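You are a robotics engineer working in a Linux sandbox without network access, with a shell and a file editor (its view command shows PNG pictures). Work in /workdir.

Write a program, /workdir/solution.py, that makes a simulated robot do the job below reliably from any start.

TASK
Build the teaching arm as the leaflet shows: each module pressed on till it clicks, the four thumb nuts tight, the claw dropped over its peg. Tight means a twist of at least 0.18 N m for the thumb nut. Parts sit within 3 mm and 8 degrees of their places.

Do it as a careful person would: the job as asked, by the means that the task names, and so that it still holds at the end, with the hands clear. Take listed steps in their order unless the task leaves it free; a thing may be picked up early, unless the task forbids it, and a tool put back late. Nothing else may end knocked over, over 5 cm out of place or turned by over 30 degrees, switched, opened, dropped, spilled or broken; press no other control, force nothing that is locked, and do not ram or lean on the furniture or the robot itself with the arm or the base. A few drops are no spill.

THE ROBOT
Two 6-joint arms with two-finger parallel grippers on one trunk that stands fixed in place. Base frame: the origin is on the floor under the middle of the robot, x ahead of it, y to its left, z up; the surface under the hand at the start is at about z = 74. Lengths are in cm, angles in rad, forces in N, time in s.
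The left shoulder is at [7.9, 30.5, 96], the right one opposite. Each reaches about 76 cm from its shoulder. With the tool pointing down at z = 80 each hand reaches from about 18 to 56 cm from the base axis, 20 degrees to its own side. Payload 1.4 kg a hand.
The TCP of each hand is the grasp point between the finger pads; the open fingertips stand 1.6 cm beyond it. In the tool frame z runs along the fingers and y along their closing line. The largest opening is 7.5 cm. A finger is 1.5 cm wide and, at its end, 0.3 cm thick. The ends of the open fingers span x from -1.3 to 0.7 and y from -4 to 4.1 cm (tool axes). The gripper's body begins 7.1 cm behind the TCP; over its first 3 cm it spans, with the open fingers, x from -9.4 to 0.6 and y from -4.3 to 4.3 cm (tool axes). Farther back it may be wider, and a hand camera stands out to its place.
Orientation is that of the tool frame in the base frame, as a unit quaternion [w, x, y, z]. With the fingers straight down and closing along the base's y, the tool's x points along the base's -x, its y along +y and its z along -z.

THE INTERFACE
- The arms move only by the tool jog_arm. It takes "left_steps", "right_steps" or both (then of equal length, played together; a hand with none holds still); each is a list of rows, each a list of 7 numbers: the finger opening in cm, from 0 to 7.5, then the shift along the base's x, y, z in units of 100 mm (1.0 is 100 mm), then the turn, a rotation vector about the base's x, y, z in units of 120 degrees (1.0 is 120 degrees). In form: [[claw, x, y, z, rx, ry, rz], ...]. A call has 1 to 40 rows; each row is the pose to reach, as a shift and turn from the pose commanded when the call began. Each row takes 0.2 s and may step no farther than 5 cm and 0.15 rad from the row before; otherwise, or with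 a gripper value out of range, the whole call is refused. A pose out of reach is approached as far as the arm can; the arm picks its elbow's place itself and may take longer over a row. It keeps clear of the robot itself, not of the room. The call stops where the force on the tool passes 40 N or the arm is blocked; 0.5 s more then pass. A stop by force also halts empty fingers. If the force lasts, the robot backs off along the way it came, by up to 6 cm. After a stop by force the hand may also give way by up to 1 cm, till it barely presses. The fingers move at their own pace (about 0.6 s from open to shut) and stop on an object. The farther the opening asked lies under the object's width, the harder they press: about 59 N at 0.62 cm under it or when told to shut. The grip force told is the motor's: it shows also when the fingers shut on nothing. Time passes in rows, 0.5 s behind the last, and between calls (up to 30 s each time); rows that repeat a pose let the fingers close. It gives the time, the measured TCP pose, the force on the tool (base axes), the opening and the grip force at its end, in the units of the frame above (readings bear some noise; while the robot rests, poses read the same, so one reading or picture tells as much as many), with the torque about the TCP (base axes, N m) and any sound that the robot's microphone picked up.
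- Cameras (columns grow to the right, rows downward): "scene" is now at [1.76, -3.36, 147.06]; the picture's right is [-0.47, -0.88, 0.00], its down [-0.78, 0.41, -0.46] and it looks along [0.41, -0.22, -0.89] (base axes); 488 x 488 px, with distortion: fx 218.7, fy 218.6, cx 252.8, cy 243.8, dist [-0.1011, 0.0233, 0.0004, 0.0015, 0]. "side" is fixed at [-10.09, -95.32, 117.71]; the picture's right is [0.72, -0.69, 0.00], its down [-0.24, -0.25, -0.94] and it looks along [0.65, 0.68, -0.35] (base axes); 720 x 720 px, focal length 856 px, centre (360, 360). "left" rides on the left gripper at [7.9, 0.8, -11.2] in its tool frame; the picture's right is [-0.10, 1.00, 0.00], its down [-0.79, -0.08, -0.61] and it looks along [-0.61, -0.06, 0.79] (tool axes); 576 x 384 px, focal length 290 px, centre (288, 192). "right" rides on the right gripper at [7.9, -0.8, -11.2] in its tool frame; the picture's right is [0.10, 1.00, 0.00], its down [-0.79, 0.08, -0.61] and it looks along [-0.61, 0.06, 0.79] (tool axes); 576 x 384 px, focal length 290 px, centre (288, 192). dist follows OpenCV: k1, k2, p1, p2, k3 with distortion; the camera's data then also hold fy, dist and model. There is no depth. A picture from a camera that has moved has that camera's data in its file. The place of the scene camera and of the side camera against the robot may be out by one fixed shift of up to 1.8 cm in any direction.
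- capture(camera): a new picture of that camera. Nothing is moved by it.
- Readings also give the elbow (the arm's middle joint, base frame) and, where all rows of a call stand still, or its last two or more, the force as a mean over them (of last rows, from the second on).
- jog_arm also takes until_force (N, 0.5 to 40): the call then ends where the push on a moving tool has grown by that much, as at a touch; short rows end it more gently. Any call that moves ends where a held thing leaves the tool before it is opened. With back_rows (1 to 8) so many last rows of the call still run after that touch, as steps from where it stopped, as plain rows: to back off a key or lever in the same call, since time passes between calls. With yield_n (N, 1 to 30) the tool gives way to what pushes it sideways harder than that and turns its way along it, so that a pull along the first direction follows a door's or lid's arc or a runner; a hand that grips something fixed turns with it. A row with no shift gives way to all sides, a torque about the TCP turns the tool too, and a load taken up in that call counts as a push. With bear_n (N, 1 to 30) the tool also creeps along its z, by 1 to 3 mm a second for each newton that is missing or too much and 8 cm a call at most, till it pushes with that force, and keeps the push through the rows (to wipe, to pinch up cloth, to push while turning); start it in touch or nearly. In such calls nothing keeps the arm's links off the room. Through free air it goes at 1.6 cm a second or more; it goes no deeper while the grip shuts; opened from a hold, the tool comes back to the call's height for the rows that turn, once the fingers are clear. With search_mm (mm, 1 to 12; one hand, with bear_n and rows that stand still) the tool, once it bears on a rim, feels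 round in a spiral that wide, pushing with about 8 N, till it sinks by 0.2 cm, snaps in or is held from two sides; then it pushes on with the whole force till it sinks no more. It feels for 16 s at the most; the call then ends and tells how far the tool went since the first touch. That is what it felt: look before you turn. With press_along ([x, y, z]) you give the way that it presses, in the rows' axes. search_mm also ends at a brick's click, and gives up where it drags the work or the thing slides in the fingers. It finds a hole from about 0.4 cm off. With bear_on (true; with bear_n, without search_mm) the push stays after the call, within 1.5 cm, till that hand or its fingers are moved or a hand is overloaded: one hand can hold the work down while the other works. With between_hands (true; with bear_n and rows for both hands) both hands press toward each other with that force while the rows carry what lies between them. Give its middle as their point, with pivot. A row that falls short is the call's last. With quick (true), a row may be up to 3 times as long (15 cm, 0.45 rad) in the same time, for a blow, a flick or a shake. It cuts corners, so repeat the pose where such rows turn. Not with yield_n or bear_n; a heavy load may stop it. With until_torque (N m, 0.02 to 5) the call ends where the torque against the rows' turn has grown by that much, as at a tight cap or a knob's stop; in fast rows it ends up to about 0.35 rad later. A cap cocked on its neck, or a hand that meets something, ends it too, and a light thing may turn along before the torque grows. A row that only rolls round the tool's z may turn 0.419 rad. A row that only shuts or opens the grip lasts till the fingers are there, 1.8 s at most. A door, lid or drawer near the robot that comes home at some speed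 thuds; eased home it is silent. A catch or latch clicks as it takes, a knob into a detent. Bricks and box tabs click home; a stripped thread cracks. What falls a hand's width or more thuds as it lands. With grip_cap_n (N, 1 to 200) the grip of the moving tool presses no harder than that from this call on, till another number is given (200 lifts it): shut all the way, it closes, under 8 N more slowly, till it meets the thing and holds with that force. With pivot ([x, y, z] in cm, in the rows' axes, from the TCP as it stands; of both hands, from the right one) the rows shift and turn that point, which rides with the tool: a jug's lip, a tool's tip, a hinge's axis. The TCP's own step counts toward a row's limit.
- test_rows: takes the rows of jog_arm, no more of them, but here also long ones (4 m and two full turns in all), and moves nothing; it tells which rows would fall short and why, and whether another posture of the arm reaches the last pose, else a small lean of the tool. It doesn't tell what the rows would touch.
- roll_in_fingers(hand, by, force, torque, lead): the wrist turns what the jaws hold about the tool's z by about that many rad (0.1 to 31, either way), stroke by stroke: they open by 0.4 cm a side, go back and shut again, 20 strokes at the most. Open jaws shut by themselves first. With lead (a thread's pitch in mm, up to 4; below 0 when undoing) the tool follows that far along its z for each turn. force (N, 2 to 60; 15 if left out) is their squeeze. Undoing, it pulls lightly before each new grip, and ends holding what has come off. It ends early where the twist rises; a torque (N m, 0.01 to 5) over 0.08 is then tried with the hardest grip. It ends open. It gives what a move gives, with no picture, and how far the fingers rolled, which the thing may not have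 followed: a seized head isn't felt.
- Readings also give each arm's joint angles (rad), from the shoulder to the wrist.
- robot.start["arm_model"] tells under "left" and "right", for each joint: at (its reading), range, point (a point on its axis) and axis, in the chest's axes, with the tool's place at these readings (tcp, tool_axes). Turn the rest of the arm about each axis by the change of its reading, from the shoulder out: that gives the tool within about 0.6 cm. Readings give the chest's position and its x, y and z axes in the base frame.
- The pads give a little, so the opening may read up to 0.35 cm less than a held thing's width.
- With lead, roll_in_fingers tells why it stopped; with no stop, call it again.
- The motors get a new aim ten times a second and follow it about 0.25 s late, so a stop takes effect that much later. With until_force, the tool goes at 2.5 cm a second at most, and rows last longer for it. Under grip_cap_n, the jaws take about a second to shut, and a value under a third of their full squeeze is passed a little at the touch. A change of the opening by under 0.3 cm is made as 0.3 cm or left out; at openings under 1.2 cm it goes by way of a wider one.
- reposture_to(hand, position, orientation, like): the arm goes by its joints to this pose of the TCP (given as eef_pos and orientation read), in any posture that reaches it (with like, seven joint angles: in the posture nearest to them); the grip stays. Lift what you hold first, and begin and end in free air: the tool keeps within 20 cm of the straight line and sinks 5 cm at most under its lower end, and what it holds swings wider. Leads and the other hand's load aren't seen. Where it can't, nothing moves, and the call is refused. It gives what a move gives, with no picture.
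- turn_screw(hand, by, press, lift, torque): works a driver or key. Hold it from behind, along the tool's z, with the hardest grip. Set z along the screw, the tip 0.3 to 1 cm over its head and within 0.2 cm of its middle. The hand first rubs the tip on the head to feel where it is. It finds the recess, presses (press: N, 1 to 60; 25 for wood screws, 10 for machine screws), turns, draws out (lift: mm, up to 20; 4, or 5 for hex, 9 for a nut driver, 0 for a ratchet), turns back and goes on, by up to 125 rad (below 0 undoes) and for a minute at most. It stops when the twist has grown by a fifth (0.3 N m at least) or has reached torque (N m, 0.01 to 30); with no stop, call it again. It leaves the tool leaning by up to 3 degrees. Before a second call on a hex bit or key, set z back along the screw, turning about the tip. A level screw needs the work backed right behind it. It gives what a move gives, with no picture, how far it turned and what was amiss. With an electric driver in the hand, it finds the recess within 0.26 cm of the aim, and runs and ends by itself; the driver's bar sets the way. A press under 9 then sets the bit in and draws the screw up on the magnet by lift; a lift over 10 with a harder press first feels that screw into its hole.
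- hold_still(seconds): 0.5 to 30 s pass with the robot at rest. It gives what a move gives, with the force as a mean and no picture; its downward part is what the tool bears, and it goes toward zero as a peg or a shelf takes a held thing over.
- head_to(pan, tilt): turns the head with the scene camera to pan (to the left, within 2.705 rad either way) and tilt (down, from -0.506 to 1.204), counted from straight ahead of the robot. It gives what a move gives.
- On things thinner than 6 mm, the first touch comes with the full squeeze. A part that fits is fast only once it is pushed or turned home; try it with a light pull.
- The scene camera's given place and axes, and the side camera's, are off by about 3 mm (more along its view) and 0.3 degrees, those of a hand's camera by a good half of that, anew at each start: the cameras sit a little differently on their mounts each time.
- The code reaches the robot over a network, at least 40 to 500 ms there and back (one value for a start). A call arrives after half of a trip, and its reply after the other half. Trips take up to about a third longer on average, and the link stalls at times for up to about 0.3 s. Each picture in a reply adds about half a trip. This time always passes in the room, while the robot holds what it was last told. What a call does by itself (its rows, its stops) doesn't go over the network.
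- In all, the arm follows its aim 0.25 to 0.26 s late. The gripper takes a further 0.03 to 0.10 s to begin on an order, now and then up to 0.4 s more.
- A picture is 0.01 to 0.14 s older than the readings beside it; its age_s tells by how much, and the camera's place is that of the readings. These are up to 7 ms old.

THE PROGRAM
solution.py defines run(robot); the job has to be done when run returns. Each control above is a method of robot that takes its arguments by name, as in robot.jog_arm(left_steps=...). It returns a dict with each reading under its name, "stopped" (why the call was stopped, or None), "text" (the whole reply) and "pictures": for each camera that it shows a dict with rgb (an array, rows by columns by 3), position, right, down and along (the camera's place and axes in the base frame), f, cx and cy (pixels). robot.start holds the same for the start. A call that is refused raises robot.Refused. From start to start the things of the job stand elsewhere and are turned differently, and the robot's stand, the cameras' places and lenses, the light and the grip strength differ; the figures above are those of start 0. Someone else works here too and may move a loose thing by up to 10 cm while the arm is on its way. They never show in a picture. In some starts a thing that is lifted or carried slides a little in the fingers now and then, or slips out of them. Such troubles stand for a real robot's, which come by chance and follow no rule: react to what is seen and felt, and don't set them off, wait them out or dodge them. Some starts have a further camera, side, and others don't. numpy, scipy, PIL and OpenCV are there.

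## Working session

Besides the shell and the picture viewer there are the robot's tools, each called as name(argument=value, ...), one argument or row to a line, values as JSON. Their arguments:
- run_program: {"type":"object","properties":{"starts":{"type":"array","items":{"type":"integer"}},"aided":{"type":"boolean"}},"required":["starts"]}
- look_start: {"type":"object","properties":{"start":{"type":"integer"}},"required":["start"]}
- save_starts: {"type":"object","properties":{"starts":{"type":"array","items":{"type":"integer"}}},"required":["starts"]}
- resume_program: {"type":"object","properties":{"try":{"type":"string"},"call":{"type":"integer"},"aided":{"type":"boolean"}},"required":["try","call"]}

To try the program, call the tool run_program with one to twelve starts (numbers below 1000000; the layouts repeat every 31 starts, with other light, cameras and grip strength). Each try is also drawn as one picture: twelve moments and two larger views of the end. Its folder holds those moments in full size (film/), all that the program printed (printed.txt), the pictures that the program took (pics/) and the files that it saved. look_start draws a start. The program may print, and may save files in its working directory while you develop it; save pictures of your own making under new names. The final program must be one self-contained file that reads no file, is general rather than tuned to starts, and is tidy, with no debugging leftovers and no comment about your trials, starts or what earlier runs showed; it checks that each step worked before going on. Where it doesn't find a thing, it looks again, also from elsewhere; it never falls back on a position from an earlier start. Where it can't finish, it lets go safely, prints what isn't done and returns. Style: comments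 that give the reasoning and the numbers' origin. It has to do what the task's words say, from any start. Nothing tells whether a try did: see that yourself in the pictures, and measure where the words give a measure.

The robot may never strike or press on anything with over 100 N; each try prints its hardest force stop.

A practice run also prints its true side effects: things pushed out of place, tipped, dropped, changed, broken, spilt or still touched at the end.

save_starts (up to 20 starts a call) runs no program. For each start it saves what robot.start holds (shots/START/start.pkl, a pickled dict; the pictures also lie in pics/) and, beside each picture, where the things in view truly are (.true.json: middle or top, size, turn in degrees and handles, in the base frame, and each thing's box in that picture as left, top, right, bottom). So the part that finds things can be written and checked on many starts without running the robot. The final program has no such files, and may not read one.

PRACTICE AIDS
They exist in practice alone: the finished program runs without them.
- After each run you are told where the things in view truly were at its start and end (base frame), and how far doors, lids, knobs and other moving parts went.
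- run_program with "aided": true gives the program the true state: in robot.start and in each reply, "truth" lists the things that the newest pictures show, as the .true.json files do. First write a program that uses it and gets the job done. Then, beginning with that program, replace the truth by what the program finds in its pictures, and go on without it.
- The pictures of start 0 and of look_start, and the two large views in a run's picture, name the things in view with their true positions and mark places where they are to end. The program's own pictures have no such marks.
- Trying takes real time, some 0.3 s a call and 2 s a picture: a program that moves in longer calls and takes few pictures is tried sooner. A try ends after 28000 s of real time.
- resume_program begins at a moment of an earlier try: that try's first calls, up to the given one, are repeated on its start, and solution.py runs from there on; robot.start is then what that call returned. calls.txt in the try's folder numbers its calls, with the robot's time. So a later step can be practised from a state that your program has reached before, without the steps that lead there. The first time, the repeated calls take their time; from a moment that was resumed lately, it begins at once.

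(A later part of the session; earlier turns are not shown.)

```bash
cd /workdir; cat src/e_arm.py
```

```text
# ---------------------------------------------------------------- the arms

JOINTS = [0, 1, 3, 4, 5, 6]                 # the third of the seven readings is a dummy
DOWN = np.diag([-1., 1., -1.])              # the tool pointing down, closing along y
WIDEST = 7.5
ROW_UNITS = np.array([10.] * 3 + [120 * DEG] * 3)

# A finger's sections along the tool's z: (z, x from, x to, thickness), from the hand pictures.
FINGER_SECTIONS = [(1.65, -.8, .25, .28), (-1., -2.8, .5, .72), (-5., -5.6, .4, 2.55),
                   (-7.1, -7.5, .4, 2.7)]


def finger_section(side, z, x0, x1, thickness):
    return [(x, side * y, z) for x in (x0, x1) for y in (0, thickness)]


FINGERS = {side: [Wedge(finger_section(side, *a), finger_section(side, *b))
                  for a, b in zip(FINGER_SECTIONS, FINGER_SECTIONS[1:])] for side in SIDES}
PALM = Shape([box(FINGER, (-9.4, .6), 13., (-9., -6.))])


def tool_axes(heading, tilt):
    """Fingers down, then swung by tilt about their closing line toward the heading."""
    return about(2, heading) @ about(1, -np.asarray(tilt, float)) @ DOWN


class Setback(Exception):
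    """A step went wrong in a way that a fresh attempt may mend; blame: by the way it was tried."""

    def __init__(self, reason, blame=True):
        super().__init__(reason)
        self.blame = blame


class Stopped(Setback):
    """The robot ended a move early."""


class Arm:
    """Kinematics and reading errors of one arm, and the moves that it makes.

    Joint angles are kept in one convention for both arms: swing, shoulder, elbow, wrist pitch,
    wrist yaw and roll, the last two being zero with the tool in the arm's plane.
    """

    # The readings' errors: six joint offsets, the sag of four joints under weight, and a shift.
    ERROR_SPREAD = [.035] * 6 + [.035] * 4 + [.5] * 3
    # What that model leaves over, and the joint travel (rad) after which it is a new draw.
    SLACK, SLACK_TRAVEL = np.array([.07] * 3 + [.25 * DEG] * 3), .6
    # Friction makes each joint stop about this far short of its command.
    STICTION = np.array([.1, .17, .17, .5, .33, .33]) * DEG
    # N m per rad between a joint's command and the link that it drives.
    STIFFNESS = np.array([300., 300., 300., 20., 20., 20.])
    # This near to straight, the elbow may turn only so far a row: if it goes faster, the hand is
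    # up to 3 cm from where it reads for a second or two.
    STRETCHED, STRETCHED_STEP = .48, 1.6 * DEG

    def __init__(self, robot, side, kalman):
        self.robot, self.side, self.kalman = robot, side, kalman
        model = robot.start['arm_model'][side]
        chest = np.array(robot.start['chest position'])
        points, axes = np.array(model['point'])[JOINTS] + chest, np.array(model['axis'])[JOINTS]
        tool = pose(chest + model['tcp'], nearest_rotation(np.array(model['tool_axes']).T))
        outward = unit((points[1] - points[0]) * [1, 1, 0])
        self.signs = np.sign([axes[0, 2], 1, 1, 1, -axes[4] @ outward, axes[5] @ tool[:3, 2]])
        self.zero = np.array([0, 0, 0, 0, np.pi / 2, 0])
        limits = self.signs * (np.array(model['range'])[JOINTS].T - self.zero)
        self.limits = np.sort(limits, 0)
        q = self.signs * (np.array(model['at'])[JOINTS] - self.zero)
        # Links as complex numbers (up + i outward), each for a joint angle of zero.
        wrist = points[4] + axes[4] * ((points[5] - points[4]) @ axes[4])
        chain = np.vstack([points[:4], wrist])
        self.links = (np.diff(chain @ UP + 1j * chain @ outward)
                      * np.exp(-1j * np.r_[0, np.cumsum(q[1:4])]))
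        self.foot, self.grip_offset = points[0], (tool[:3, 3] - wrist) @ tool[:3, :3]

        self.q, self.aim = q, q
        self.opening = self.gap = WIDEST
        self.errors = np.zeros(len(self.ERROR_SPREAD))
        kalman.enrol(self, self.ERROR_SPREAD)
        self.tool = Frame(kalman, self, np.eye(4), self.SLACK)
        self.table_tint = np.zeros(3, 'f4')
        view = View(robot.start['pictures'][side], self.table_tint)
        self.reported_mount = inv(tool) @ view.reported
        self.camera = Frame(kalman, self.tool, self.reported_mount, [.15] * 3 + [.3 * DEG] * 3)
        self.held, self.clicks = None, 0
        self.drag, self.offset = np.zeros(6), np.zeros(6)

    # ---- kinematics

    def skeleton(self, q):
        """Tool poses, and the places of foot, shoulder, elbow, wrist and wrist centre."""
        q = np.asarray(q)
        pitch = np.concatenate([0 * q[..., :1], np.cumsum(q[..., 1:4], -1)], -1)
        plane = np.cumsum(self.links * np.exp(1j * pitch), -1)
        plane = np.concatenate([0 * plane[..., :1], plane], -1)[..., None]
        swing = about(2, q[..., 0])
        joints = self.foot + plane.real * UP + plane.imag * swing[..., None, :, 0]
        R = (swing @ about(1, pitch[..., 3] - np.pi) @ about(0, -q[..., 4])
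             @ about(2, -q[..., 5]) @ DOWN)
        return pose(joints[..., 4, :] + R @ self.grip_offset, R), joints

    def forward(self, q):
        return self.skeleton(q)[0]

    def inverse(self, T):
        """Elbow-up joint angles for poses as the motors read them; NaN where out of reach."""
        wrist = T[..., :3, 3] - T[..., :3, :3] @ self.grip_offset - self.foot
        swing = np.arctan2(wrist[..., 1], wrist[..., 0])
        M = about(2, -swing) @ T[..., :3, :3] @ DOWN
        pitch = np.arctan2(M[..., 0, 2], M[..., 2, 2]) + np.pi
        yaw = np.arcsin(np.clip(M[..., 1, 2], -1, 1))
        roll = -np.arctan2(M[..., 1, 0], M[..., 1, 1])
        column, upper, fore, hand = self.links
        reach = (wrist[..., 2] + 1j * np.hypot(wrist[..., 0], wrist[..., 1])
                 - column - hand * np.exp(1j * pitch))
        cosine = (abs(reach) ** 2 - abs(upper) ** 2 - abs(fore) ** 2) / (2 * abs(upper * fore))
        elbow = np.arccos(np.where(abs(cosine) < 1, cosine, np.nan)) - np.angle(fore / upper)
        shoulder = np.angle(reach) - np.angle(upper + fore * np.exp(1j * elbow))
        return np.stack([swing, shoulder, elbow, pitch - shoulder - elbow, yaw, roll], -1)

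    def room(self, q):
        """The least angle by which joints may still turn; the elbow ends just short of straight."""
        room = np.minimum(q - self.limits[0], self.limits[1] - q).min(-1)
        return np.nan_to_num(np.minimum(room, .5 * (self.crook(q) - .06)), nan=-1.)

    def crook(self, q):
        """How far the elbow is from straight."""
        return q[..., 2] + np.angle(self.links[2] / self.links[1])

    def jacobian(self, q):
        T, joints = self.skeleton(q)
        swing = about(2, q[0])
        yaw_axis = -(swing @ about(1, q[1:4].sum() - np.pi))[:, 0]
        axes = np.array([UP, swing[:, 1], swing[:, 1], swing[:, 1], yaw_axis, T[:3, 2]])
        return np.vstack([np.cross(axes, T[:3, 3] - joints[[0, 1, 2, 3, 4, 4]]).T, axes.T])

    def sag(self, q):
        """The pattern of the weight's torque on the shoulder, elbow and two wrist joints."""
        T, joints = self.skeleton(q)
        hand = T[..., :3, :] @ [-4.4, 0, -14., 1]
        places = np.concatenate([joints, hand[..., None, :]], -2) @ about(2, q[..., 0])
        _, shoulder, elbow, wrist, _, hand = np.moveaxis(places[..., 0], -1, 0)
        sideways = (places[..., 5, 1] - places[..., 4, 1]) * -np.cos(q[..., 1:4].sum(-1))
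        return np.stack([hand + elbow + .7 * wrist - 2.7 * shoulder,
                         hand + .7 * wrist - 1.7 * elbow, hand - wrist, sideways], -1) / 50

    def bent(self, q):
        bent = q + self.errors[:6]
        bent[..., 1:5] += self.sag(q) * self.errors[6:10]
        return bent

    def true_pose(self, q):
        return pose(self.errors[10:]) @ self.forward(self.bent(np.asarray(q)))

    def joints_for(self, T):
        """The readings at which the tool truly has this pose."""
        bent = self.inverse(pose(-self.errors[10:]) @ T @ inv(self.tool.local))
        q = bent
        for _ in range(3):
            q = q + bent - self.bent(q)
        return q

    # ---- the filter's side

    @property
    def pose(self):
        return self.true_pose(self.q)

    def locate(self):
        slopes = np.zeros((6, len(self.kalman.cov)))
        J = self.jacobian(self.bent(self.q))
        slopes[:, self.index] = np.c_[J, J[:, 1:5] * self.sag(self.q), np.eye(6)[:, :3]]
        return self.pose, slopes

    def shift(self, step):
        self.errors = self.errors + step

    def unsettle(self, keep):
        self.kalman.fade(self.tool, keep, self.SLACK)
        self.tool.local = nudged(np.eye(4), keep * step_between(np.eye(4), self.tool.local))

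    def arrive(self, T):
        """Takes in a new reading of the tool's pose."""
        q = self.inverse(T)
        if np.isfinite(q).all():
            self.unsettle(.9 * np.exp(-np.abs(q - self.q).sum() / self.SLACK_TRAVEL))
            self.q = q

    def read(self, reply):
        q = self.signs * (np.array(reply[self.side + '_joint angles'])[JOINTS] - self.zero)
        self.arrive(pose(reply[self.side + '_eef_pos'], self.forward(q)[:3, :3]))
        self.gap, self.squeeze = reply[self.side + '_finger_gap'], reply[self.side + '_finger_force']
        self.force = np.array(reply[self.side + '_force'])
        self.torque = np.array(reply[self.side + '_ft_torque'])

    def listen(self, reply):
        heard = str(reply.get('heard'))
        self.clicks += 'snap' in heard or 'click' in heard
        if reply.get('heard') or reply.get('stopped'): log('   HEARD', heard, reply.get('stopped'))   #DEV
        return reply

    def capture(self):
        reply = self.listen(self.robot.capture(camera=self.side))
        view = View(reply['pictures'][self.side], self.table_tint)
        view.n = getattr(self.robot, 'n', 0)   #DEV
        self.recall(view)
        return view

    def recall(self, view):
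        """Takes the arm to stand as it did for this picture."""
        self.arrive(view.reported @ inv(self.reported_mount))

    def hand_items(self):
        T = self.tool.pose
        return [(wedge, T @ pose((0, side * self.gap / 2, 0)))
                for side in SIDES for wedge in FINGERS[side]] + [(PALM, T)]

    # ---- moving

    def jog(self, path, openings=None, **manner):
        """Plays joint angles row by row; the rows count from the last command."""
        openings = np.broadcast_to(self.opening if openings is None else openings, len(path))
        path = np.clip(path, self.limits[0] + .02, self.limits[1] - .02)
        stride = 13. if manner.get('quick') else 4.5
        rows = [(q, float(opening)) for a, b, opening in zip([self.aim, *path], path, openings)
                for q in self.between(a, b, stride)]
        start = self.forward(self.aim)
        steps = [[opening, *(step_between(start, self.forward(q)) / ROW_UNITS).tolist()]
                 for q, opening in rows[:40]]
        reply = self.listen(self.robot.jog_arm(**{self.side + '_steps': steps}, **manner))
        self.read(reply)
        # A row that falls short ends the call as a stop does, with the command at the reading.
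        stop = reply['stopped'] or re.search('out of reach.*|$', reply['text'])[0]
        done = int(re.search(r'row (\d+)|$', stop)[1] or len(steps))
        self.aim, self.opening = rows[done - 1]
        if stop:
            self.aim, self.offset = self.q, np.zeros(6)
            # Opening a grip that is wound up counts as falling short, but only in angle.
            if 'short by 0.0 cm' not in stop:
                raise Stopped(stop)
        if rows[done:]:
            self.jog(*zip(*rows[done:]), **manner)

    def between(self, start, end, stride):
        """Joint angles from start (left out) to end, the tool making at most this stride."""
        poses = self.forward(np.linspace(start, end, 5))
        steps = np.array([step_between(a, b) for a, b in zip(poses, poses[1:])])
        count = 4 * max(np.linalg.norm(steps[:, :3], axis=1).max() / stride,
                        np.linalg.norm(steps[:, 3:], axis=1).max() / (.032 * stride))
        if min(self.crook(start), self.crook(end)) < self.STRETCHED:
            count = max(count, abs(end[2] - start[2]) / self.STRETCHED_STEP)
        return list(np.linspace(start, end, max(1, int(np.ceil(count))) + 1)[1:])

    def line(self, waypoints, stride, start=None):
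        """Tool poses along straight lines through the waypoints."""
        poses = [self.tool.pose if start is None else start]
        for T in waypoints:
            origin, step = poses[-1], step_between(poses[-1], T)
            count = int(max(np.linalg.norm(step[:3]) / stride, np.linalg.norm(step[3:]) / .09)) + 1
            poses += [nudged(origin, step * (k + 1) / count) for k in range(count)]
        return poses[1:]

    def rows_for(self, poses, friction=1.):
        """Commands that lead the tool through the poses, allowing for each joint's friction."""
        path = self.joints_for(np.array(poses))
        if not np.isfinite(path).all():
            raise Setback('the arm cannot reach that far')
        rows, most = [], friction * self.STICTION
        for before, q in zip(np.vstack([self.q, path]), path):
            self.drag = np.clip(self.drag + 4 * (q - before), -most, most)
            rows.append(q + self.drag + self.offset)
        return rows

    def give(self, force, point):
        """How far beyond its place each joint is to be sent to push with this force at a point.

        The wrist is far softer than the arm, so a command that merely lies below a tilted tool
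        would push along the fingers and shove the work aside.
        """
        lever = point - self.tool.pose[:3, 3]
        return self.jacobian(self.q).T @ np.r_[force, np.cross(lever, force)] / 100 / self.STIFFNESS

    def steer(self, *waypoints, stride=1., free=True, friction=1.):
        """Straight moves; where they end free of any touch, they show what commands are off by."""
        rows = self.rows_for(self.line(waypoints, stride), friction)
        self.jog(rows + rows[-1:])
        if free:
            self.offset = self.aim - self.q - self.drag
```

```bash
cd /workdir; ls runs/039_start333 | head -80; grep -n "" runs/039_start333/log.txt | sed -n '/nut 2/,$p' | cut -c1-220 | head -120
```

```text
calls.pkl
calls.txt
film
film.png
j106_spa1.pkl
j124_spa2.pkl
j151_spa3.pkl
j168_spa4.pkl
j191_deck.pkl
j208_nut1.pkl
j21_boad.pkl
j227_tig1.pkl
j339_nut2.pkl
j48_baty.pkl
j66_sero.pkl
j85_rado.pkl
log.txt
ov
pics
printed.txt
solution.py
x356_nut.pkl
13:[21 25s] look base:0.84 tray:0.80 deck:0.72 board:0.77 battery:0.85 radio:0.83 disc:0.73 forearm:0.76 upper:0.82 claw:0.79 shoulder:0.83 nut 1:0.85 nut 2:0.82 nut 3:0.83
14:[21 25s] look base:0.84 tray:0.71 deck:0.80 disc:0.86 forearm:0.79 claw:0.80 servo:0.85 elbow:0.71 head:0.74 spacer 1:0.79
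15:[21 25s] look base:0.81 disc:0.86 forearm:0.80 upper:0.81 claw:0.80 shoulder:0.84
16:[21 25s] look base:0.83 tray:0.71 board:0.78 battery:0.85 radio:0.82 disc:0.54 forearm:0.82 upper:0.78 claw:0.80 shoulder:0.84 servo:0.83 elbow:0.65 spacer 4:0.79 nut 1:0.83 nut 2:0.83 nut 3:0.79
17:[21 25s] look base:0.82 deck:0.82 board:0.77 battery:0.84 radio:0.82 disc:0.82 forearm:0.68 claw:0.81 shoulder:0.85
18:[21 25s] look base:0.81 deck:0.79 board:0.79 battery:0.79 radio:0.51 forearm:0.72 upper:0.42 shoulder:0.27 servo:0.82 elbow:0.80 spacer 1:0.75
19:[21 25s] look base:0.81 deck:0.78 disc:0.81 forearm:0.67 claw:0.82 elbow:0.84 head:0.85
20:[21 25s] look base:0.69 tray:0.87 deck:0.78 elbow:0.83 head:0.81
21:[21 25s] look base:0.79 tray:0.86 deck:0.82 board:0.79 battery:0.82 radio:0.57 upper:0.62 shoulder:0.79 servo:0.82 elbow:0.83 head:0.85 spacer 1:0.77 spacer 2:0.77 spacer 3:0.78 spacer 4:0.78 nut 1:0.83 nut 2:0.84 nut
22:[21 25s] look base:0.78 tray:0.85 deck:0.74 servo:0.80 elbow:0.81 head:0.84 nut 1:0.82 nut 2:0.82 nut 3:0.82 nut 4:0.83
23:[21 25s] survey {'base': (0, 0.84), 'tray': (0.61, 0.87), 'deck': (0.9, 0.82), 'board': (0.3, 0.79), 'battery': (0.89, 0.85), 'radio': (0.46, 0.83), 'disc': (0.58, 0.86), 'forearm': (0.49, 0.82), 'upper': (0.29, 0.82)
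24:[21 25s] ===== board right 90 25 cost 0.7 7.5 7.0
25:[24 38s] look base:0.70 board:0.80 battery:0.82 radio:0.69 disc:0.79 forearm:0.79 upper:0.63 claw:0.76 shoulder:0.78 servo:0.82
26:[24 38s]   approach (1.75 1.06 -4.14|0.4 -0.4 0.6) moved (0.00 -0.00 -0.00|-0.0 0.0 -0.1)
27:[26 40s] look base:0.63 board:0.79 battery:0.80 radio:0.82 disc:0.83 forearm:0.80 claw:0.77 shoulder:0.71 servo:0.83
28:[26 40s]   approach (0.62 0.59 -1.95|0.2 0.5 -0.0) moved (0.00 0.00 0.00|-0.0 0.0 -0.1)
29:[27 43s]   gripped 5.48 55.9 [-3.3  0.5  2.3] (-0.10 -0.05 -0.03|-0.1 -0.1 -0.2)
30:[29 44s] look base:0.67 board:0.81 battery:0.83 disc:0.79 forearm:0.80 claw:0.82 shoulder:0.84 servo:0.83
31:[29 44s]   lifted (-0.09 -0.02 -0.02|-0.1 0.2 -0.1) 0.81 5.48
32:[31 51s] look base:0.83 deck:0.80 board:0.81 disc:0.83 forearm:0.79
33:[31 51s]   see enter F (0.24 -0.08 2.87|-0.3 -0.4 0.8) F [-1.2 -1.1  1.8] aim [0. 0.] ray [-0.04  0.81 -0.59]
34:[33 52s] look base:0.83 deck:0.81 board:0.73 disc:0.85 forearm:0.79
35:[33 52s]   see enter F (0.09 0.02 0.98|0.1 0.0 -0.0) F [1.2 1.4 1.4] aim [0. 0.] ray [-0.03  0.81 -0.58]
36:[35 55s] look base:0.83 deck:0.79 board:0.72 disc:0.85 forearm:0.79
37:[35 55s]   see enter T (-0.17 0.32 0.55|0.4 0.3 -0.1) F [5.7 1.6 7.9] aim [0. 0.] ray [-0.03  0.82 -0.58]
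38:[37 58s] look base:0.83 deck:0.80 board:0.72 disc:0.85 forearm:0.80
39:[37 58s]   see enter T (-0.17 0.31 0.55|0.6 0.3 -0.1) F [4.7 1.3 7.7] aim [0. 0.] ray [-0.03  0.82 -0.58]
40:[39 60s] look base:0.83 deck:0.80 board:0.82 disc:0.86 forearm:0.78
41:[39 60s]   see enter F (0.07 -0.28 0.57|-0.9 -0.3 -0.1) F [ 6.2  2.3 -0.8] aim [0. 0.] ray [-0.03  0.8  -0.6 ]
42:[41 62s] look base:0.83 deck:0.79 board:0.73 disc:0.86 forearm:0.79
43:[41 62s]   see enter F (-0.05 0.05 1.13|0.4 0.1 0.0) F [ 9.3  2.3 -1.7] aim [0. 0.] ray [-0.03  0.81 -0.58]
44:[43 64s] look base:0.83 deck:0.79 board:0.72 disc:0.85 forearm:0.79
45:[43 64s]   see enter T (-0.08 0.13 0.58|0.4 0.1 0.1) F [ 0.2 -0.6  2.1] aim [0. 0.] ray [-0.03  0.81 -0.58]
46:[45 67s] look base:0.83 deck:0.80 board:0.81 disc:0.86 forearm:0.80
47:[45 67s]   see enter T (-0.02 -0.10 0.26|-0.1 -0.1 0.2) F [-8.7 -4.3  1.1] aim [0. 0.] ray [-0.03  0.81 -0.59]
48:[46 69s]    HEARD snap None
49:[46 69s]   push 22 [-3.8 -2.8 22.7] 1 (-0.43 0.02 -0.64|-0.0 1.0 0.3)
50:[48 72s] look base:0.84 deck:0.78 board:0.80 disc:0.85 forearm:0.78
51:[48 72s]   released (-0.01 -0.04 0.04|0.1 0.1 0.0) 0.8 clicks 1
52:[48 72s] ===== battery right 90 15 cost 0.4 7.5 7.0
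53:[50 76s] look base:0.80 deck:0.77 board:0.78 battery:0.86 disc:0.83 forearm:0.70 claw:0.85 shoulder:0.84 servo:0.81 elbow:0.68 head:0.76
54:[50 76s]   approach (1.25 0.09 -4.59|0.3 -0.3 0.6) moved (0.00 0.00 0.00|-0.0 -0.0 0.1)
55:[52 78s] look base:0.80 deck:0.78 battery:0.86 disc:0.81 claw:0.86 shoulder:0.82 servo:0.82 head:0.74
56:[52 78s]   approach (0.42 0.02 -2.20|-0.0 0.2 -0.4) moved (-0.00 0.00 0.00|0.0 -0.0 0.1)
57:[53 81s]   gripped 5.5 56.4 [-0.7 -0.3  3.3] (0.04 0.00 0.14|0.0 0.1 -0.1)
58:[55 82s] look base:0.79 deck:0.83 board:0.82 battery:0.86 claw:0.84 shoulder:0.82 servo:0.83 head:0.77
59:[55 82s]   lifted (-0.06 -0.01 -0.04|-0.0 -0.2 0.0) 0.86 5.5
60:[57 88s] look base:0.82 deck:0.78 board:0.79 battery:0.85 disc:0.86 forearm:0.82 claw:0.87
61:[57 88s]   see enter F (0.10 -0.11 2.83|0.2 0.1 0.3) F [-0.8  0.   1.1] aim [0. 0.] ray [-0.04  0.71 -0.7 ]
62:[59 89s] look base:0.80 deck:0.78 board:0.78 battery:0.70 disc:0.85 forearm:0.79
63:[59 89s] look base:0.80 deck:0.78 board:0.78 battery:0.71 disc:0.85 forearm:0.79
64:[59 89s]    slide 0 0 (-0.00 -0.00 -0.05|0.1 -0.9 -0.0) 0.71 81 least 0.74
65:[59 89s]   see enter F (0.10 -0.21 0.89|-0.4 -0.2 -0.2) F [-3.5 -1.6  0.2] aim [0. 0.] ray [-0.03  0.71 -0.71]
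66:[61 92s] look base:0.82 deck:0.79 board:0.78 battery:0.84 disc:0.85 forearm:0.79
67:[61 92s]   see enter T (-0.01 0.05 0.04|0.2 0.0 0.0) F [-8.5 -3.2  2.1] aim [0. 0.] ray [-0.03  0.71 -0.7 ]
68:[62 94s]   push 22 [-0.1 -0.7 24.1] 0 (-0.38 -0.12 -0.53|-0.3 1.1 0.1)
69:[64 95s] look base:0.81 deck:0.78 board:0.78 battery:0.83 disc:0.85 forearm:0.80
70:[64 95s]   see push T (-0.02 0.05 0.06|-0.2 -0.2 0.1) F [-6.1 -3.2  5.1] aim [-0.01  0.03] ray [-0.03  0.71 -0.71]
71:[66 98s] look base:0.82 deck:0.76 board:0.79 battery:0.84 disc:0.85 forearm:0.81 claw:0.85
72:[66 98s]   released (-0.02 -0.00 0.11|0.0 -0.1 -0.2) 0.84 clicks 0
73:[66 98s] ===== servo left 90 35 cost 0.8 6.4 5.4
74:[69 108s] look base:0.77 tray:0.78 deck:0.77 battery:0.79 disc:0.80 upper:0.72 claw:0.80 shoulder:0.83 servo:0.80 spacer 1:0.77
75:[69 108s]   approach (2.96 -1.46 -3.95|-0.7 -0.8 0.6) moved (-0.03 0.00 0.00|-0.0 -0.0 0.0)
76:[71 110s] look base:0.75 tray:0.77 deck:0.78 board:0.79 battery:0.70 disc:0.83 upper:0.70 claw:0.82 shoulder:0.82 servo:0.80
77:[71 110s]   approach (1.04 -0.50 -1.86|-0.0 0.0 0.0) moved (-0.03 -0.00 0.00|0.0 0.0 -0.0)
78:[72 112s]   gripped 3.92 56.0 [-3.7  1.8  1.5] (-0.15 -0.01 -0.02|0.5 0.3 -0.2)
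79:[74 114s] look base:0.74 tray:0.78 deck:0.76 board:0.80 battery:0.80 disc:0.79 forearm:0.74 upper:0.76 claw:0.81 shoulder:0.83 servo:0.77
80:[74 114s]   lifted (-0.17 -0.02 -0.08|-0.0 -0.0 0.1) 0.77 3.92
81:[76 121s] look base:0.81 deck:0.75 board:0.76 battery:0.78 forearm:0.69 servo:0.77
82:[76 121s]   see enter F (0.11 -0.33 2.48|-0.9 -0.1 -1.1) F [0.2 0.4 1. ] aim [0. 0.] ray [ 0.07  0.88 -0.48]
83:[78 123s] look base:0.78 deck:0.75 board:0.77 battery:0.77 forearm:0.73 servo:0.76
84:[78 123s]   see enter F (-0.13 -0.02 1.11|-0.1 0.2 0.1) F [-4.   1.7  0.7] aim [0. 0.] ray [ 0.05  0.88 -0.47]
85:[80 125s] look base:0.77 deck:0.76 board:0.75 battery:0.77 forearm:0.76 servo:0.76
86:[80 125s]   see enter T (-0.05 0.07 0.44|0.2 -0.2 0.5) F [-1.7 -0.1  5.1] aim [0. 0.] ray [ 0.05  0.89 -0.46]
87:[82 127s] look base:0.75 deck:0.74 board:0.76 battery:0.78 forearm:0.74 servo:0.76
88:[82 127s]   see enter T (-0.02 0.04 0.14|0.5 -0.1 0.3) F [-5.1  2.  10.3] aim [0. 0.] ray [ 0.05  0.89 -0.46]
89:[83 129s]    HEARD snap None
90:[83 129s]   push 22 [-4.2 -0.3 26.6] 1 (-0.44 0.27 -0.68|0.7 1.0 0.1)
91:[85 132s] look base:0.77 deck:0.78 board:0.75 battery:0.80 forearm:0.69 servo:0.82
92:[85 132s]   released (0.00 0.01 0.07|0.1 0.1 -0.0) 0.82 clicks 1
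93:[85 132s] ===== radio right 90 25 cost 0.3 3.8 2.8
94:[88 141s] look base:0.67 deck:0.76 board:0.81 radio:0.01 disc:0.76 forearm:0.75 upper:0.82 claw:0.76 shoulder:0.88
95:[88 141s] look base:0.68 deck:0.77 board:0.82 radio:0.10 disc:0.76 forearm:0.76 upper:0.81 claw:0.76 shoulder:0.87
96:[88 141s]    relock radio 0.1 [ 51.81 -47.11  74.  ] 0 -87
97:[88 141s] look base:0.68 deck:0.78 board:0.82 radio:0.81 disc:0.76 forearm:0.76 upper:0.82 claw:0.76 shoulder:0.87
98:[88 141s]    trial radio 0 [ 50.31 -35.62  74.  ] -97 lean 0 support 0.81 edges 13.3 colours 613
99:[88 141s] look base:0.68 deck:0.78 board:0.82 radio:0.53 disc:0.76 forearm:0.76 upper:0.82 claw:0.76 shoulder:0.88
100:[88 141s]    trial radio 0 [ 49.9  -35.91  73.98] -4 lean 0 support 0.53 edges 3.2 colours 297
101:[88 141s] look base:0.68 deck:0.78 board:0.82 radio:0.80 disc:0.76 forearm:0.76 upper:0.82 claw:0.76 shoulder:0.88
102:[88 141s]   approach (3.63 9.84 -4.31|-0.1 -0.4 -16.9) moved (1.68 9.32 -0.00|-0.0 -0.0 -17.7)
103:[88 141s] SETBACK radio it lies elsewhere than thought | fit:2636 set_on:2607 pick:2457
104:[88 141s] ===== radio right 90 25 cost 0.2 3.8 2.8
105:[90 146s] look base:0.72 board:0.79 radio:0.82 disc:0.79 forearm:0.77 upper:0.80 claw:0.85 shoulder:0.85
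106:[90 146s]   approach (2.03 -0.47 -4.15|-0.3 -0.4 -0.8) moved (-0.02 -0.02 0.01|0.0 -0.0 0.0)
107:[92 148s] look base:0.65 board:0.79 radio:0.83 disc:0.82 forearm:0.78 upper:0.78 claw:0.83 shoulder:0.82
108:[92 148s]   approach (0.82 -0.19 -1.95|0.1 0.4 -0.1) moved (-0.06 -0.04 0.02|0.0 -0.0 0.0)
109:[93 151s]   gripped 1.32 56.5 [-4.8  1.6  1.4] (-0.12 0.09 -0.01|-0.0 0.1 0.2)
110:[95 152s] look base:0.68 board:0.78 radio:0.79 disc:0.81 forearm:0.77 upper:0.79 claw:0.78 shoulder:0.84
111:[95 152s]   lifted (0.00 -0.01 -0.05|0.0 -0.3 -0.0) 0.79 1.32
112:[97 158s] look base:0.83 deck:0.80 board:0.80 battery:0.86 radio:0.80 disc:0.86 forearm:0.80 servo:0.80
113:[97 158s]   see enter F (0.12 0.18 3.05|0.8 -0.0 0.4) F [-1.6 -0.6  0.1] aim [0. 0.] ray [-0.04  0.82 -0.57]
114:[99 160s] look base:0.83 deck:0.79 board:0.79 battery:0.86 radio:0.79 disc:0.86 forearm:0.80 servo:0.79
115:[99 160s]   see enter F (0.15 -0.01 1.35|0.1 -0.1 -0.1) F [ 0.  -0.5  2.2] aim [0. 0.] ray [-0.03  0.81 -0.58]
116:[101 162s] look base:0.83 deck:0.79 board:0.79 battery:0.87 radio:0.81 disc:0.85 forearm:0.80 servo:0.80
117:[101 162s]   see enter T (0.00 -0.00 0.53|0.0 0.1 -0.1) F [-2.3 -1.1  6. ] aim [0. 0.] ray [-0.03  0.81 -0.58]
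118:[103 164s] look base:0.82 deck:0.79 board:0.78 battery:0.87 radio:0.80 disc:0.85 forearm:0.79 servo:0.79
119:[103 164s]   see enter T (-0.00 -0.01 0.26|0.1 0.1 -0.2) F [-7.  -3.2 10.8] aim [0. 0.] ray [-0.03  0.81 -0.58]
120:[104 166s]    HEARD snap None
121:[104 166s]   push 22 [-4.7 -1.6 27.6] 1 (-0.42 -0.09 -0.80|-0.3 1.4 0.0)
122:[106 169s] look base:0.84 deck:0.80 board:0.79 battery:0.85 radio:0.85 disc:0.86 forearm:0.81 servo:0.81
123:[106 169s]   released (-0.00 -0.02 0.02|0.1 0.0 0.0) 0.85 clicks 1
124:[106 169s] ===== spacer 1 left 75 40 cost 0.7 3.8 2.8
125:[109 178s] look base:0.73 tray:0.86 deck:0.79 board:0.77 battery:0.77 radio:0.76 servo:0.81 elbow:0.81 head:0.86 spacer 1:0.78 spacer 2:0.74 spacer 3:0.74 spacer 4:0.75 nut 1:0.84 nut 2:0.85
126:[109 178s]   approach (2.69 -1.44 -3.75|-0.7 0.1 -0.2) moved (0.01 -0.02 0.00|-0.0 0.0 -0.1)
127:[111 180s] look base:0.72 tray:0.86 deck:0.80 board:0.82 radio:0.81 servo:0.79 elbow:0.79 head:0.86 spacer 1:0.75 spacer 2:0.73 spacer 3:0.76 nut 1:0.85 nut 2:0.85 nut 3:0.85
128:[111 180s]   approach (1.09 -0.60 -1.75|-0.2 0.4 -0.1) moved (0.01 -0.02 0.00|-0.1 -0.0 -0.1)
129:[112 182s]   gripped 1.28 55.9 [-4.   1.1  2. ] (0.07 0.05 0.09|0.1 -0.1 -0.1)
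130:[114 184s] look base:0.74 tray:0.87 deck:0.77 board:0.79 radio:0.81 servo:0.80 elbow:0.82 head:0.86 spacer 1:0.73 spacer 2:0.73 spacer 3:0.74 nut 1:0.84
131:[114 184s]   lifted (0.06 -0.01 -0.00|0.0 -0.0 -0.0) 0.73 1.28
132:[116 188s] look base:0.83 deck:0.78 board:0.79 battery:0.83 radio:0.69 disc:0.84 forearm:0.68 claw:0.82 shoulder:0.80 servo:0.77 spacer 1:0.78
```

```bash
cd /workdir; cat src/a_geometry.py; cat dev/res.py dev/m_res.py dev/mk.py dev/m_full.py; cat dev/howmany.json
```

```text
import collections
import functools
import itertools
import re

import cv2
import numpy as np
from scipy.spatial import ConvexHull
from scipy.spatial.transform import Rotation

DEG = np.pi / 180
UP = np.array([0., 0., 1.])
TABLE_Z = 74.0


# ---------------------------------------------------------------- geometry

def unit(v):
    return v / (np.linalg.norm(v, axis=-1, keepdims=True) + 1e-12)


def cross_matrix(v):
    return np.array([[0, -v[2], v[1]], [v[2], 0, -v[0]], [-v[1], v[0], 0]])


def turn(vector):
    return cv2.Rodrigues(np.array(vector, float))[0]


def turn_of(rotation):
    return cv2.Rodrigues(np.ascontiguousarray(rotation, float))[0].ravel()


def about(axis, angle):
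    """Rotations about one coordinate axis, for an angle or an array of them."""
    i, j = (axis + 1) % 3, (axis + 2) % 3
    R = np.zeros(np.shape(angle) + (3, 3))
    R[..., axis, axis] = 1
    R[..., i, i] = R[..., j, j] = np.cos(angle)
    R[..., j, i] = np.sin(angle)
    R[..., i, j] = -np.sin(angle)
    return R


def pose(place=(0, 0, 0), R=None, yaw=0.):
    """A 4 x 4 pose; places and rotations may be stacked."""
    R = about(2, yaw) if R is None else R
    T = np.zeros(np.broadcast_shapes(np.shape(place)[:-1], R.shape[:-2]) + (4, 4))
    T[..., :3, :3], T[..., :3, 3], T[..., 3, 3] = R, place, 1
    return T


def inv(T):
    return np.linalg.inv(T)


def move(T, points):
    return np.asarray(points, float) @ T[:3, :3].T + T[:3, 3]


def move_each(poses, points):
    return points @ poses[:, :3, :3].transpose(0, 2, 1) + poses[:, None, :3, 3]


def nudged(T, step):
    """T shifted by step[:3] and turned about its own origin by step[3:] (outer axes)."""
    return pose(T[:3, 3] + step[:3], turn(step[3:]) @ T[:3, :3])


def step_between(A, B):
    return np.r_[B[:3, 3] - A[:3, 3], turn_of(B[:3, :3] @ A[:3, :3].T)]


def raised(T, height):
    return pose(UP * height) @ T


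def yaw_of(T):
    return np.arctan2(T[1, 0], T[0, 0])


def lean_of(T):
    return np.arccos(np.clip(T[2, 2], -1, 1))


# The six ways to lie on a table: upright, on one of four sides, upside down.
RESTS = np.array([about(axis, angle * DEG) for axis, angle in
                  ((0, 0), (0, 90), (0, -90), (1, 90), (1, -90), (0, 180))]).round()


def rest_of(T):
    """The number of the way to lie that a pose is nearest to."""
    return int((RESTS[:, 2] @ T[2, :3]).argmax())


def nearest_rotation(M):
    U, _, V = np.linalg.svd(M)
    return U @ V


# ---------------------------------------------------------------- solids

(ANY, TABLE, BLACK, SLATE, GREY, WHITE, ORANGE, GOLD, GREEN, RED, BLUE, ALU, STEEL,
 MIRROR, FINGER) = range(15)
CUBE = np.array(list(itertools.product((-1., 1.), repeat=3)))
SIDES = (-1, 1)


def span(middle, length):
    return middle - length / 2, middle + length / 2


def box(colour, x, y, z, yaw=0.):
    """Each extent is a (from, to) pair, or a length that is centred on the origin."""
    ends = np.array([span(0, e) if np.isscalar(e) else e for e in (x, y, z)], float)
    return ends.mean(1), (ends[:, 1] - ends[:, 0]) / 2, about(2, yaw), False, colour


def rod(colour, diameter, x, y, z):
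    """A cylinder along the axis whose extent is a (from, to) pair."""
    axis = [np.isscalar(e) for e in (x, y, z)].index(False)
    start, end = (x, y, z)[axis]
    half = np.array([diameter, diameter, abs(end - start)]) / 2
    middle = np.array([np.mean(e) for e in (x, y, z)])
    return middle, half, np.roll(np.eye(3), axis + 1, 0), True, colour


class Shape:
    """A union of coloured boxes and cylinders."""

    def __init__(self, solids):
        self.solids = solids
        self.centre, self.half, self.axes, self.round, self.colour = map(np.array, zip(*solids))
        corners = CUBE * self.half[:, None] @ self.axes.transpose(0, 2, 1) + self.centre[:, None]
        self.low, self.high = corners.min((0, 1)), corners.max((0, 1))
        self.middle = (self.low + self.high) / 2
        self.radius = np.linalg.norm(self.high - self.low) / 2
        self._skin = None

    def placed(self, T):
        return [(move(T, c), h, T[:3, :3] @ R, *rest) for c, h, R, *rest in self.solids]

    def extent(self, direction):
        """How far the shape's box reaches back and forth along a direction."""
        reach = (self.middle + CUBE * (self.high - self.low) / 2) @ direction
        return reach.min(), reach.max()

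    def on_table(self, T):
        """The pose under T in which the shape lies flat on the table."""
        rest = RESTS[rest_of(T)]
        return pose((*T[:2, 3], TABLE_Z - self.extent(rest[2])[0]),
                    about(2, yaw_of(T[:3, :3] @ rest.T)) @ rest)

    def overturned(self, T):
        """The pose T with top and bottom exchanged."""
        return T @ pose(self.middle, RESTS[5]) @ pose(-self.middle)

    def distance(self, points):
        """Signed distance of the points from the surface."""
        local = (points - self.centre[:, None]) @ self.axes
        radial = np.linalg.norm(local[self.round, :, :2], axis=2)
        local[self.round, :, 0] = radial
        local[self.round, :, 1] = 0
        beyond = np.abs(local) - self.half[:, None]
        return (np.linalg.norm(np.maximum(beyond, 0), axis=2) + np.minimum(beyond.max(2), 0)).min(0)

    def cast(self, eye, rays):
        """Ray parameter, colour and normal at the first hit of each ray."""
        o = np.einsum('mji,mj->mi', self.axes, eye - self.centre)[:, :, None].astype('f4')
        d = (self.axes.transpose(0, 2, 1) @ rays.T).astype('f4') + 1e-9
        half = self.half[:, :, None].astype('f4')
        middle, width = -o / d, np.abs(half / d)
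        near, far = middle - width, middle + width
        r = self.round
        if r.any():
            a = d[r, 0] ** 2 + d[r, 1] ** 2
            b = -(o[r, 0] * d[r, 0] + o[r, 1] * d[r, 1]) / a
            c = (half[r, 0] ** 2 - (o[r, 0] + b * d[r, 0]) ** 2 - (o[r, 1] + b * d[r, 1]) ** 2) / a
            root = np.sign(c) * np.sqrt(np.abs(c))
            near[r, 0] = near[r, 1] = b - root
            far[r, 0] = far[r, 1] = b + root
        t = near.max(1)
        t[(t > far.min(1)) | (t < 0)] = np.inf
        solid, ray = t.argmin(0), np.arange(len(rays))
        t, face = t[solid, ray], near[solid, :, ray].argmax(1)
        normal = np.zeros((len(rays), 3))
        normal[ray, face] = -np.sign(d[solid, face, ray])
        wall = r[solid] & (face < 2) & np.isfinite(t)
        s = solid[wall]
        normal[wall, :2] = unit(o[s, :2, 0] + t[wall, None] * d[s, :2, ray[wall]])
        return t, self.colour[solid], np.einsum('nij,nj->ni', self.axes[solid], normal)

    def outline(self, eye, spacing):
        """Points and directions along the edges and rims that face the eye."""
        points, directions = [], []
        for centre, half, axes, is_round, _ in self.solids:
            e = axes.T @ (eye - centre)
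            found, lines = [], []
            if is_round:
                count = max(8, int(2 * np.pi * half[0] / spacing))
                ring = about(2, np.arange(count) * 2 * np.pi / count)
                for end in SIDES:
                    seen = (end * e[2] > half[2]) | (ring[:, :, 0] @ e > half[0])
                    if half[2] > .03 or end * e[2] > 0:
                        found.append((ring[seen, :, 0] + end * UP, ring[seen, :, 1]))
                off_axis = np.hypot(e[0], e[1])
                if off_axis > 1.05 * half[0]:
                    for side in SIDES:
                        angle = np.arctan2(e[1], e[0]) + side * np.arccos(half[0] / off_axis)
                        lines.append((2, about(2, angle)[:, 0]))
            else:
                for axis, a, b in itertools.product(range(3), SIDES, SIDES):
                    i, j = (axis + 1) % 3, (axis + 2) % 3
                    doubled = (half[i] < .03 and a * e[i] < 0) or (half[j] < .03 and b * e[j] < 0)
                    if (a * e[i] > half[i] or b * e[j] > half[j]) and not doubled:
                        lines.append((axis, np.roll([0., a, b], axis)))
            for axis, through in lines:
                count = int(2 * half[axis] / spacing + .5)
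                along = np.tile(np.eye(3)[axis], (count, 1))
                found.append((through + along * (2 * np.arange(count)[:, None] + 1 - count)
                              / max(count, 1), along))
            for spots, along in found:
                points.append(centre + spots * half @ axes.T)
                directions.append(along @ axes.T)
        return np.vstack(points), np.vstack(directions)

    def skin(self):
        """Points on the outer surface: places, normals, colours and the area of each."""
        if self._skin is None:
            spacing = .16 * self.radius ** .85
            patches = []
            for centre, half, axes, is_round, colour in self.solids:
                ticks = [np.linspace(-1, 1, n) * (h - .08) if n > 1 else np.zeros(1)
                         for h, n in zip(half, (2 * half / spacing + 1).astype(int))]
                faces = []
                for axis, side in itertools.product([2] if is_round else range(3), SIDES):
                    grid = [[side * half[i]] if i == axis else ticks[i] for i in range(3)]
                    spots = np.array(list(itertools.product(*grid)))
                    area = 4 * half.prod() / half[axis] / len(spots)
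                    if is_round:
                        spots = spots[np.hypot(spots[:, 0], spots[:, 1]) < half[0]]
                    faces.append((spots, side * np.eye(3)[axis], area))
                count = max(6, 3 * len(ticks[0])) if is_round else 0
                for out in about(2, np.arange(count) * 2 * np.pi / max(count, 1))[:, :, 0]:
                    faces.append((out * half[0] + np.outer(ticks[2], UP), out,
                                  4 * np.pi * half[0] * half[2] / count / len(ticks[2])))
                for spots, normal, area in faces:
                    patches += [(centre + axes @ s, axes @ normal, colour, area) for s in spots]
            places, normals, colours, areas = map(np.array, zip(*patches))
            outer = self.distance(places + .05 * normals) > .03
            self._skin = places[outer], normals[outer], colours[outer], areas[outer]
        return self._skin


class Wedge:
    """A stretch of a finger: the convex hull of two rectangular sections."""

    def __init__(self, first, second):
        self.ends = np.array([first, second], float)
        corners = self.ends.reshape(-1, 3)
        self.planes = np.unique(ConvexHull(corners).equations.round(6), axis=0)
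        self.middle = corners.mean(0)
        self.radius = np.linalg.norm(corners - self.middle, axis=1).max()

    def cast(self, eye, rays):
        slope = rays @ self.planes[:, :3].T + 1e-12
        t = -(self.planes[:, :3] @ eye + self.planes[:, 3]) / slope
        near = np.where(slope < 0, t, -np.inf)
        face, far = near.argmax(1), np.where(slope > 0, t, np.inf).min(1)
        t = near.max(1)
        t[(t > far) | (t < 0)] = np.inf
        return t, np.full(len(rays), FINGER), self.planes[face, :3]


def cast(items, rays, table):
    """Depth, colour, normal and item index that each ray meets (all in camera axes)."""
    depth = (table[:3, 2] @ table[:3, 3]) / (rays @ table[:3, 2] + 1e-12)
    depth[depth < 0] = np.inf
    colour = np.where(depth < 200, TABLE, ANY)
    normal = np.tile(table[:3, 2], (len(rays), 1))
    item = np.full(len(rays), -1)
    heading = unit(rays)
    for k, (shape, T) in enumerate(items):
        middle = move(T, shape.middle)
        along = heading @ middle
        near = (middle @ middle - along ** 2 < shape.radius ** 2) & (along > -shape.radius)
        if near.any():
            i = np.flatnonzero(near)
            t, c, n = shape.cast(-T[:3, 3] @ T[:3, :3], rays[i] @ T[:3, :3])
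            hit = np.isfinite(t) & (t < depth[i] + 1e-3)
            i = i[hit]
            depth[i], colour[i], normal[i], item[i] = t[hit], c[hit], n[hit] @ T[:3, :3].T, k
    return depth, colour, normal, item
# res.py run snapshot-name : registers a snapshot for m_res.py and prints the resume arguments
import sys,json,os,glob,re
from tools import *
R='/workdir/dev/resume.json'; d=json.load(open(R)) if os.path.exists(R) else {}
for a in sys.argv[1:]:
    run,nm=a.split(':'); st,L=calls(run)
    path=sorted(glob.glob(f'/workdir/runs/{run}/j*{nm}.pkl'),key=lambda p:int(re.findall(r'/j(\d+)_',p)[0]))[0]; n=int(re.findall(r'/j(\d+)_',path)[0])
    total=sum(1 for l in open(f'/workdir/runs/{run}/calls.txt') if re.match(r'\s*\d+',l))
    r=([st]+[c[3] for c in L[:n] if 'clock' in c[3]])[-1]
    d[path]=[r['clock']]
    print(run,'call',n+total-len(L),os.path.basename(path),d[path])
json.dump(d,open(R,'w'))
@guarded
def run(robot):
    import json
    d=json.load(open('/workdir/dev/resume.json')); here=os.getcwd().split('_start')[-1]
    path=min((p for p in d if f'_start{here}/' in p),key=lambda p:abs(d[p][0]-robot.start['clock']))
    log('resume',path,d[path][0],robot.start['clock'])
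    job=undump(path,robot); n=json.load(open('/workdir/dev/howmany.json'))
    for part in PARTS[len(job.done):][:n]:
        dump(job, f'j{ROBOT.n}_{part.name[:3] + part.name[-1]}.pkl')
        if not job.fit(part): break
        job.done.append(part)
    dump(job, f'j{ROBOT.n}_end.pkl')
    if len(job.done)==len(PARTS): job.finish()
# builds solution.py for practice: library + recorder + a main file
import sys,glob
parts=[open(f).read() for f in sorted(glob.glob('/workdir/src/[a-z]_*.py'))]
lib=''.join(parts)+'\n'+open('/workdir/dev/rec.py').read()
open('/workdir/dev/lib.py','w').write(lib)
if len(sys.argv)>1:
    open('/workdir/solution.py','w').write(lib+'\n'+'\n'.join(open(f).read() for f in sys.argv[1:]))
@guarded
def run(robot):
    Job(robot).run()
1
```

```bash
cd /workdir; awk -F'[][ ]' '$2>=339' runs/039_start333/log.txt | grep -v " look " | cut -c1-200 | head -70; cat dev/rec.py | head -80
```

```text
[339 576s] ===== nut 2 left 90 53 cost 1.5 4.9 3.9
[341 580s]   approach (3.77 -0.35 -2.56|0.5 -0.8 -0.1) moved (-0.00 -0.00 0.00|0.0 -0.0 0.0)
[343 582s]   approach (1.64 -0.19 -1.38|-0.2 0.2 0.1) moved (-0.00 0.00 0.00|0.0 -0.1 0.0)
[344 584s]   gripped 2.44 55.7 [-1.3  0.3  2.4] (-0.05 0.01 -0.04|-0.2 0.2 0.1)
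[346 586s]   lifted (-0.05 -0.01 -0.01|-0.1 0.0 -0.0) 0.77 2.44
[347 590s]    HEARD thud stopped in row 12 (left hand): the held thing left the tool; the commanded pose is now the measured one
[347 590s] SETBACK nut 2 stopped in row 12 (left hand): the held thing left the tool; the commanded pose is now the measured one | fit:2636 set_on:2611 bring:2355 travel:1576 jog:1046
[348 591s] SEEK nut 2 [60.4  12.25 74.01]
[350 593s]    relock nut 2 0.03 [65.43 12.49 74.02] 0 -102
[350 593s]    trial nut 2 1 [58.06 18.22 75.22] -90 lean 1 support 0.73 edges 4.9 colours 306
[350 593s]    trial nut 2 2 [56.82 18.22 75.21] -90 lean 1 support 0.72 edges 4.9 colours 305
[350 593s]    trial nut 2 0 [57.71 18.2  74.01] -115 lean 0 support 0.71 edges 5.0 colours 272
[350 593s]    trial nut 2 3 [57.33 18.63 76.02] -141 lean 2 support 0.61 edges 4.0 colours 250
[356 605s]    trial nut 2 5 [57.58 18.18 75.53] -81 lean 6 support 0.68 edges 13.7 colours 385
[356 605s]    trial nut 2 1 [58.03 17.93 74.8 ] -114 lean 4 support 0.59 edges 6.9 colours 538
[356 605s]    trial nut 2 1 [57.79 18.73 74.99] -21 lean 3 support 0.51 edges 5.5 colours 424
[356 605s]    examined nut 2 5 [57.58 18.18 75.53] 174.0
[356 605s] ===== righting nut 2 5 1
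[358 615s]    relock nut 2 0.56 [59.44 18.37 75.5 ] 5 -74
[358 615s]    trial nut 2 5 [59.4  18.34 75.41] -103 lean 4 support 0.70 edges 6.2 colours 516
[358 615s]    trial nut 2 5 [57.97 18.19 75.73] -114 lean 4 support 0.74 edges 7.5 colours 423
[358 615s]   approach (4.84 1.10 -3.10|0.8 -7.0 -21.5) moved (1.54 0.13 -0.05|1.0 -6.4 -22.6)
[358 615s] SETBACK nut 2 it lies elsewhere than thought | fit:2636 set_on:2588 stand_up:2581 relay:2527 pick:2457
[358 615s] ===== righting nut 2 5 1
[360 620s]    relock nut 2 0.58 [60.69 17.1  75.37] 5 -110
[360 620s]    trial nut 2 5 [61.36 16.92 75.21] -62 lean 3 support 0.63 edges 3.9 colours 543
[360 620s]    trial nut 2 5 [58.   18.12 75.9 ] -74 lean 2 support 0.76 edges 9.7 colours 472
[360 620s]   approach (2.72 -1.43 -1.96|-6.8 -0.4 29.4) moved (-1.14 -0.17 0.41|-6.8 0.3 29.8)
[360 620s] SETBACK nut 2 it lies elsewhere than thought | fit:2636 set_on:2588 stand_up:2581 relay:2527 pick:2457
[360 620s] ===== righting nut 2 5 1
[362 625s]   approach (3.30 0.92 -2.78|1.3 0.4 1.2) moved (-0.13 0.03 0.03|1.1 -0.1 0.5)
[364 627s]   approach (1.67 0.63 -1.17|1.0 0.6 -0.2) moved (-0.15 0.03 0.04|1.5 0.1 0.7)
[365 630s]   gripped 2.42 56.0 [ 1.9 -0.4  2.3] (-0.19 -0.09 -0.21|-0.2 0.4 -0.3)
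[367 632s]    slide 0 0 (0.21 -0.01 -0.21|-4.5 -18.4 -1.7) 0.66 47 least 0.55
[367 632s]   lifted (0.21 -0.01 -0.21|-4.5 -18.4 -1.7) 0.66 2.42
[372 650s]    HEARD None stopped in row 5 (left hand): the force on the tool passed its limit at 43 N (the readings are from after the stop); the commanded pose is now the measured one
[372 650s] SETBACK nut 2 stopped in row 5 (left hand): the force on the tool passed its limit at 43 N (the readings are from after the stop); the commanded pose is now the measured one | fit:2636 set_
[378 676s]    HEARD None stopped in row 3 (left hand): the force on the tool passed its limit at 49 N (the readings are from after the stop); the commanded pose is now the measured one
[378 676s] SETBACK nut 2 stopped in row 3 (left hand): the force on the tool passed its limit at 49 N (the readings are from after the stop); the commanded pose is now the measured one | fit:2631 free
[382 680s]    HEARD None stopped in row 3 (left hand): the force on the tool passed its limit at 53 N (the readings are from after the stop); the commanded pose is now the measured one
[382 680s] SETBACK nut 2 stopped in row 3 (left hand): the force on the tool passed its limit at 53 N (the readings are from after the stop); the commanded pose is now the measured one | fit:2631 free
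[386 684s]    HEARD None stopped in row 3 (left hand): the force on the tool passed its limit at 54 N (the readings are from after the stop); the commanded pose is now the measured one
[386 684s] SETBACK nut 2 stopped in row 3 (left hand): the force on the tool passed its limit at 54 N (the readings are from after the stop); the commanded pose is now the measured one | fit:2631 free
[390 688s]    HEARD None stopped in row 3 (left hand): the force on the tool passed its limit at 48 N (the readings are from after the stop); the commanded pose is now the measured one
[391 696s] END ['nut 2', 'nut 3', 'nut 4', 'disc', 'shoulder', 'upper', 'elbow', 'forearm', 'head', 'claw']
[391 696s] real 1633 cpu 78
import pickle, time, sys, traceback, io, os
class Recorder:
    """logs every call and reply (pictures by number)"""
    def __init__(s,robot,n=0):
        s.r=robot; s.start=robot.start; s.Refused=robot.Refused; s.n=n; s.f=open('calls.pkl','wb'); s.clock=robot.start.get('clock',0)
        pickle.dump(dict(robot.start),s.f); s.truth=robot.start.get('truth')
    def __getattr__(s,name):
        if name.startswith('__'): raise AttributeError(name)
        fn=getattr(s.r,name)
        def call(**kw):
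            t=time.time(); r=fn(**kw); s.n+=1; s.clock=r.get('clock',s.clock); s.truth=r.get('truth',s.truth)
            d=dict(r)
            if 'pictures' in d: d['pictures']={k:{a:(b if a!='rgb' else cv2.imencode('.png',b,[cv2.IMWRITE_PNG_COMPRESSION,1])[1]) for a,b in v.items()} for k,v in d['pictures'].items()}
            pickle.dump((s.n,name,kw,d,time.time()-t),s.f); s.f.flush(); return r
        return call
class _P(pickle.Pickler):
    def persistent_id(s,o):
        if isinstance(o,type) and globals().get(o.__name__) is o: return ('cls',o.__name__)
        if type(o).__name__ in('Recorder','Replay'): return ('robot',)
        if isinstance(o,Shape):
            for k,v in SHAPES.items():
                if v is o: return ('shape',k)
        if isinstance(o,Part): return ('part',o.name)
        if isinstance(o,(Edges,View,Evidence)): return ('none',)
def dump(o,path):
    with open(path,'wb') as f: _P(f).dump(o)
def undump(path,robot=None):
    class U(pickle.Unpickler):
        def persistent_load(s,p): return {'cls':lambda:globals()[p[1]],'robot':lambda:robot,'shape':lambda:SHAPES[p[1]],'part':lambda:[x for x in PARTS if x.name==p[1]][0],'none':lambda:None}[p[0]]()
    return U(open(path,'rb')).load()
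ROBOT=None; _LOG=None
np.set_printoptions(precision=2,suppress=True,linewidth=220)
def log(*a):
    if a==("",): return
    global _LOG
    if ROBOT is None: return
    if _LOG is None: _LOG=open('log.txt','w')
    print(f'[{ROBOT.n} {ROBOT.clock:.0f}s]',*a,file=_LOG,flush=True)
def fmt(step): return '(%.2f %.2f %.2f|%.1f %.1f %.1f)'%(*step[:3],*(np.asarray(step[3:])/DEG))
def snap(world,arm,view,supports):
    if ROBOT is None: return
    log('look',' '.join(f'{t.name}:{x:.2f}' for t,x in supports.items()))
    """overlay picture for debugging"""
    os.makedirs('ov',exist_ok=True); k=2
    im=cv2.resize(view.rgb.astype('u1'),None,fx=k,fy=k,interpolation=cv2.INTER_CUBIC); Ci=inv(arm.camera.pose)
    for t,e in world.edges.items():
        for p,h in zip((view.project(move(Ci@t.pose,e.points))+.5)*k-.5,e.hit):
            if abs(p).max()<5000: cv2.circle(im,tuple(np.round(p*8).astype(int)),7,(0,255,0) if h>.5 else (255,0,0),-1,cv2.LINE_AA,3)
    cv2.imwrite(f'ov/{getattr(view,"n",ROBOT.n)}.jpg',im[::-1,::-1,::-1],[cv2.IMWRITE_JPEG_QUALITY,85])
def guarded(fn):
    def run(robot):
        global ROBOT; ROBOT=Recorder(robot); t=time.time()
        try: fn(ROBOT)
        except BaseException as e:
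            log(traceback.format_exc()); print('EXC',repr(e)[:100])
        log('real',round(time.time()-t),'cpu',round(time.process_time()))
    return run
```

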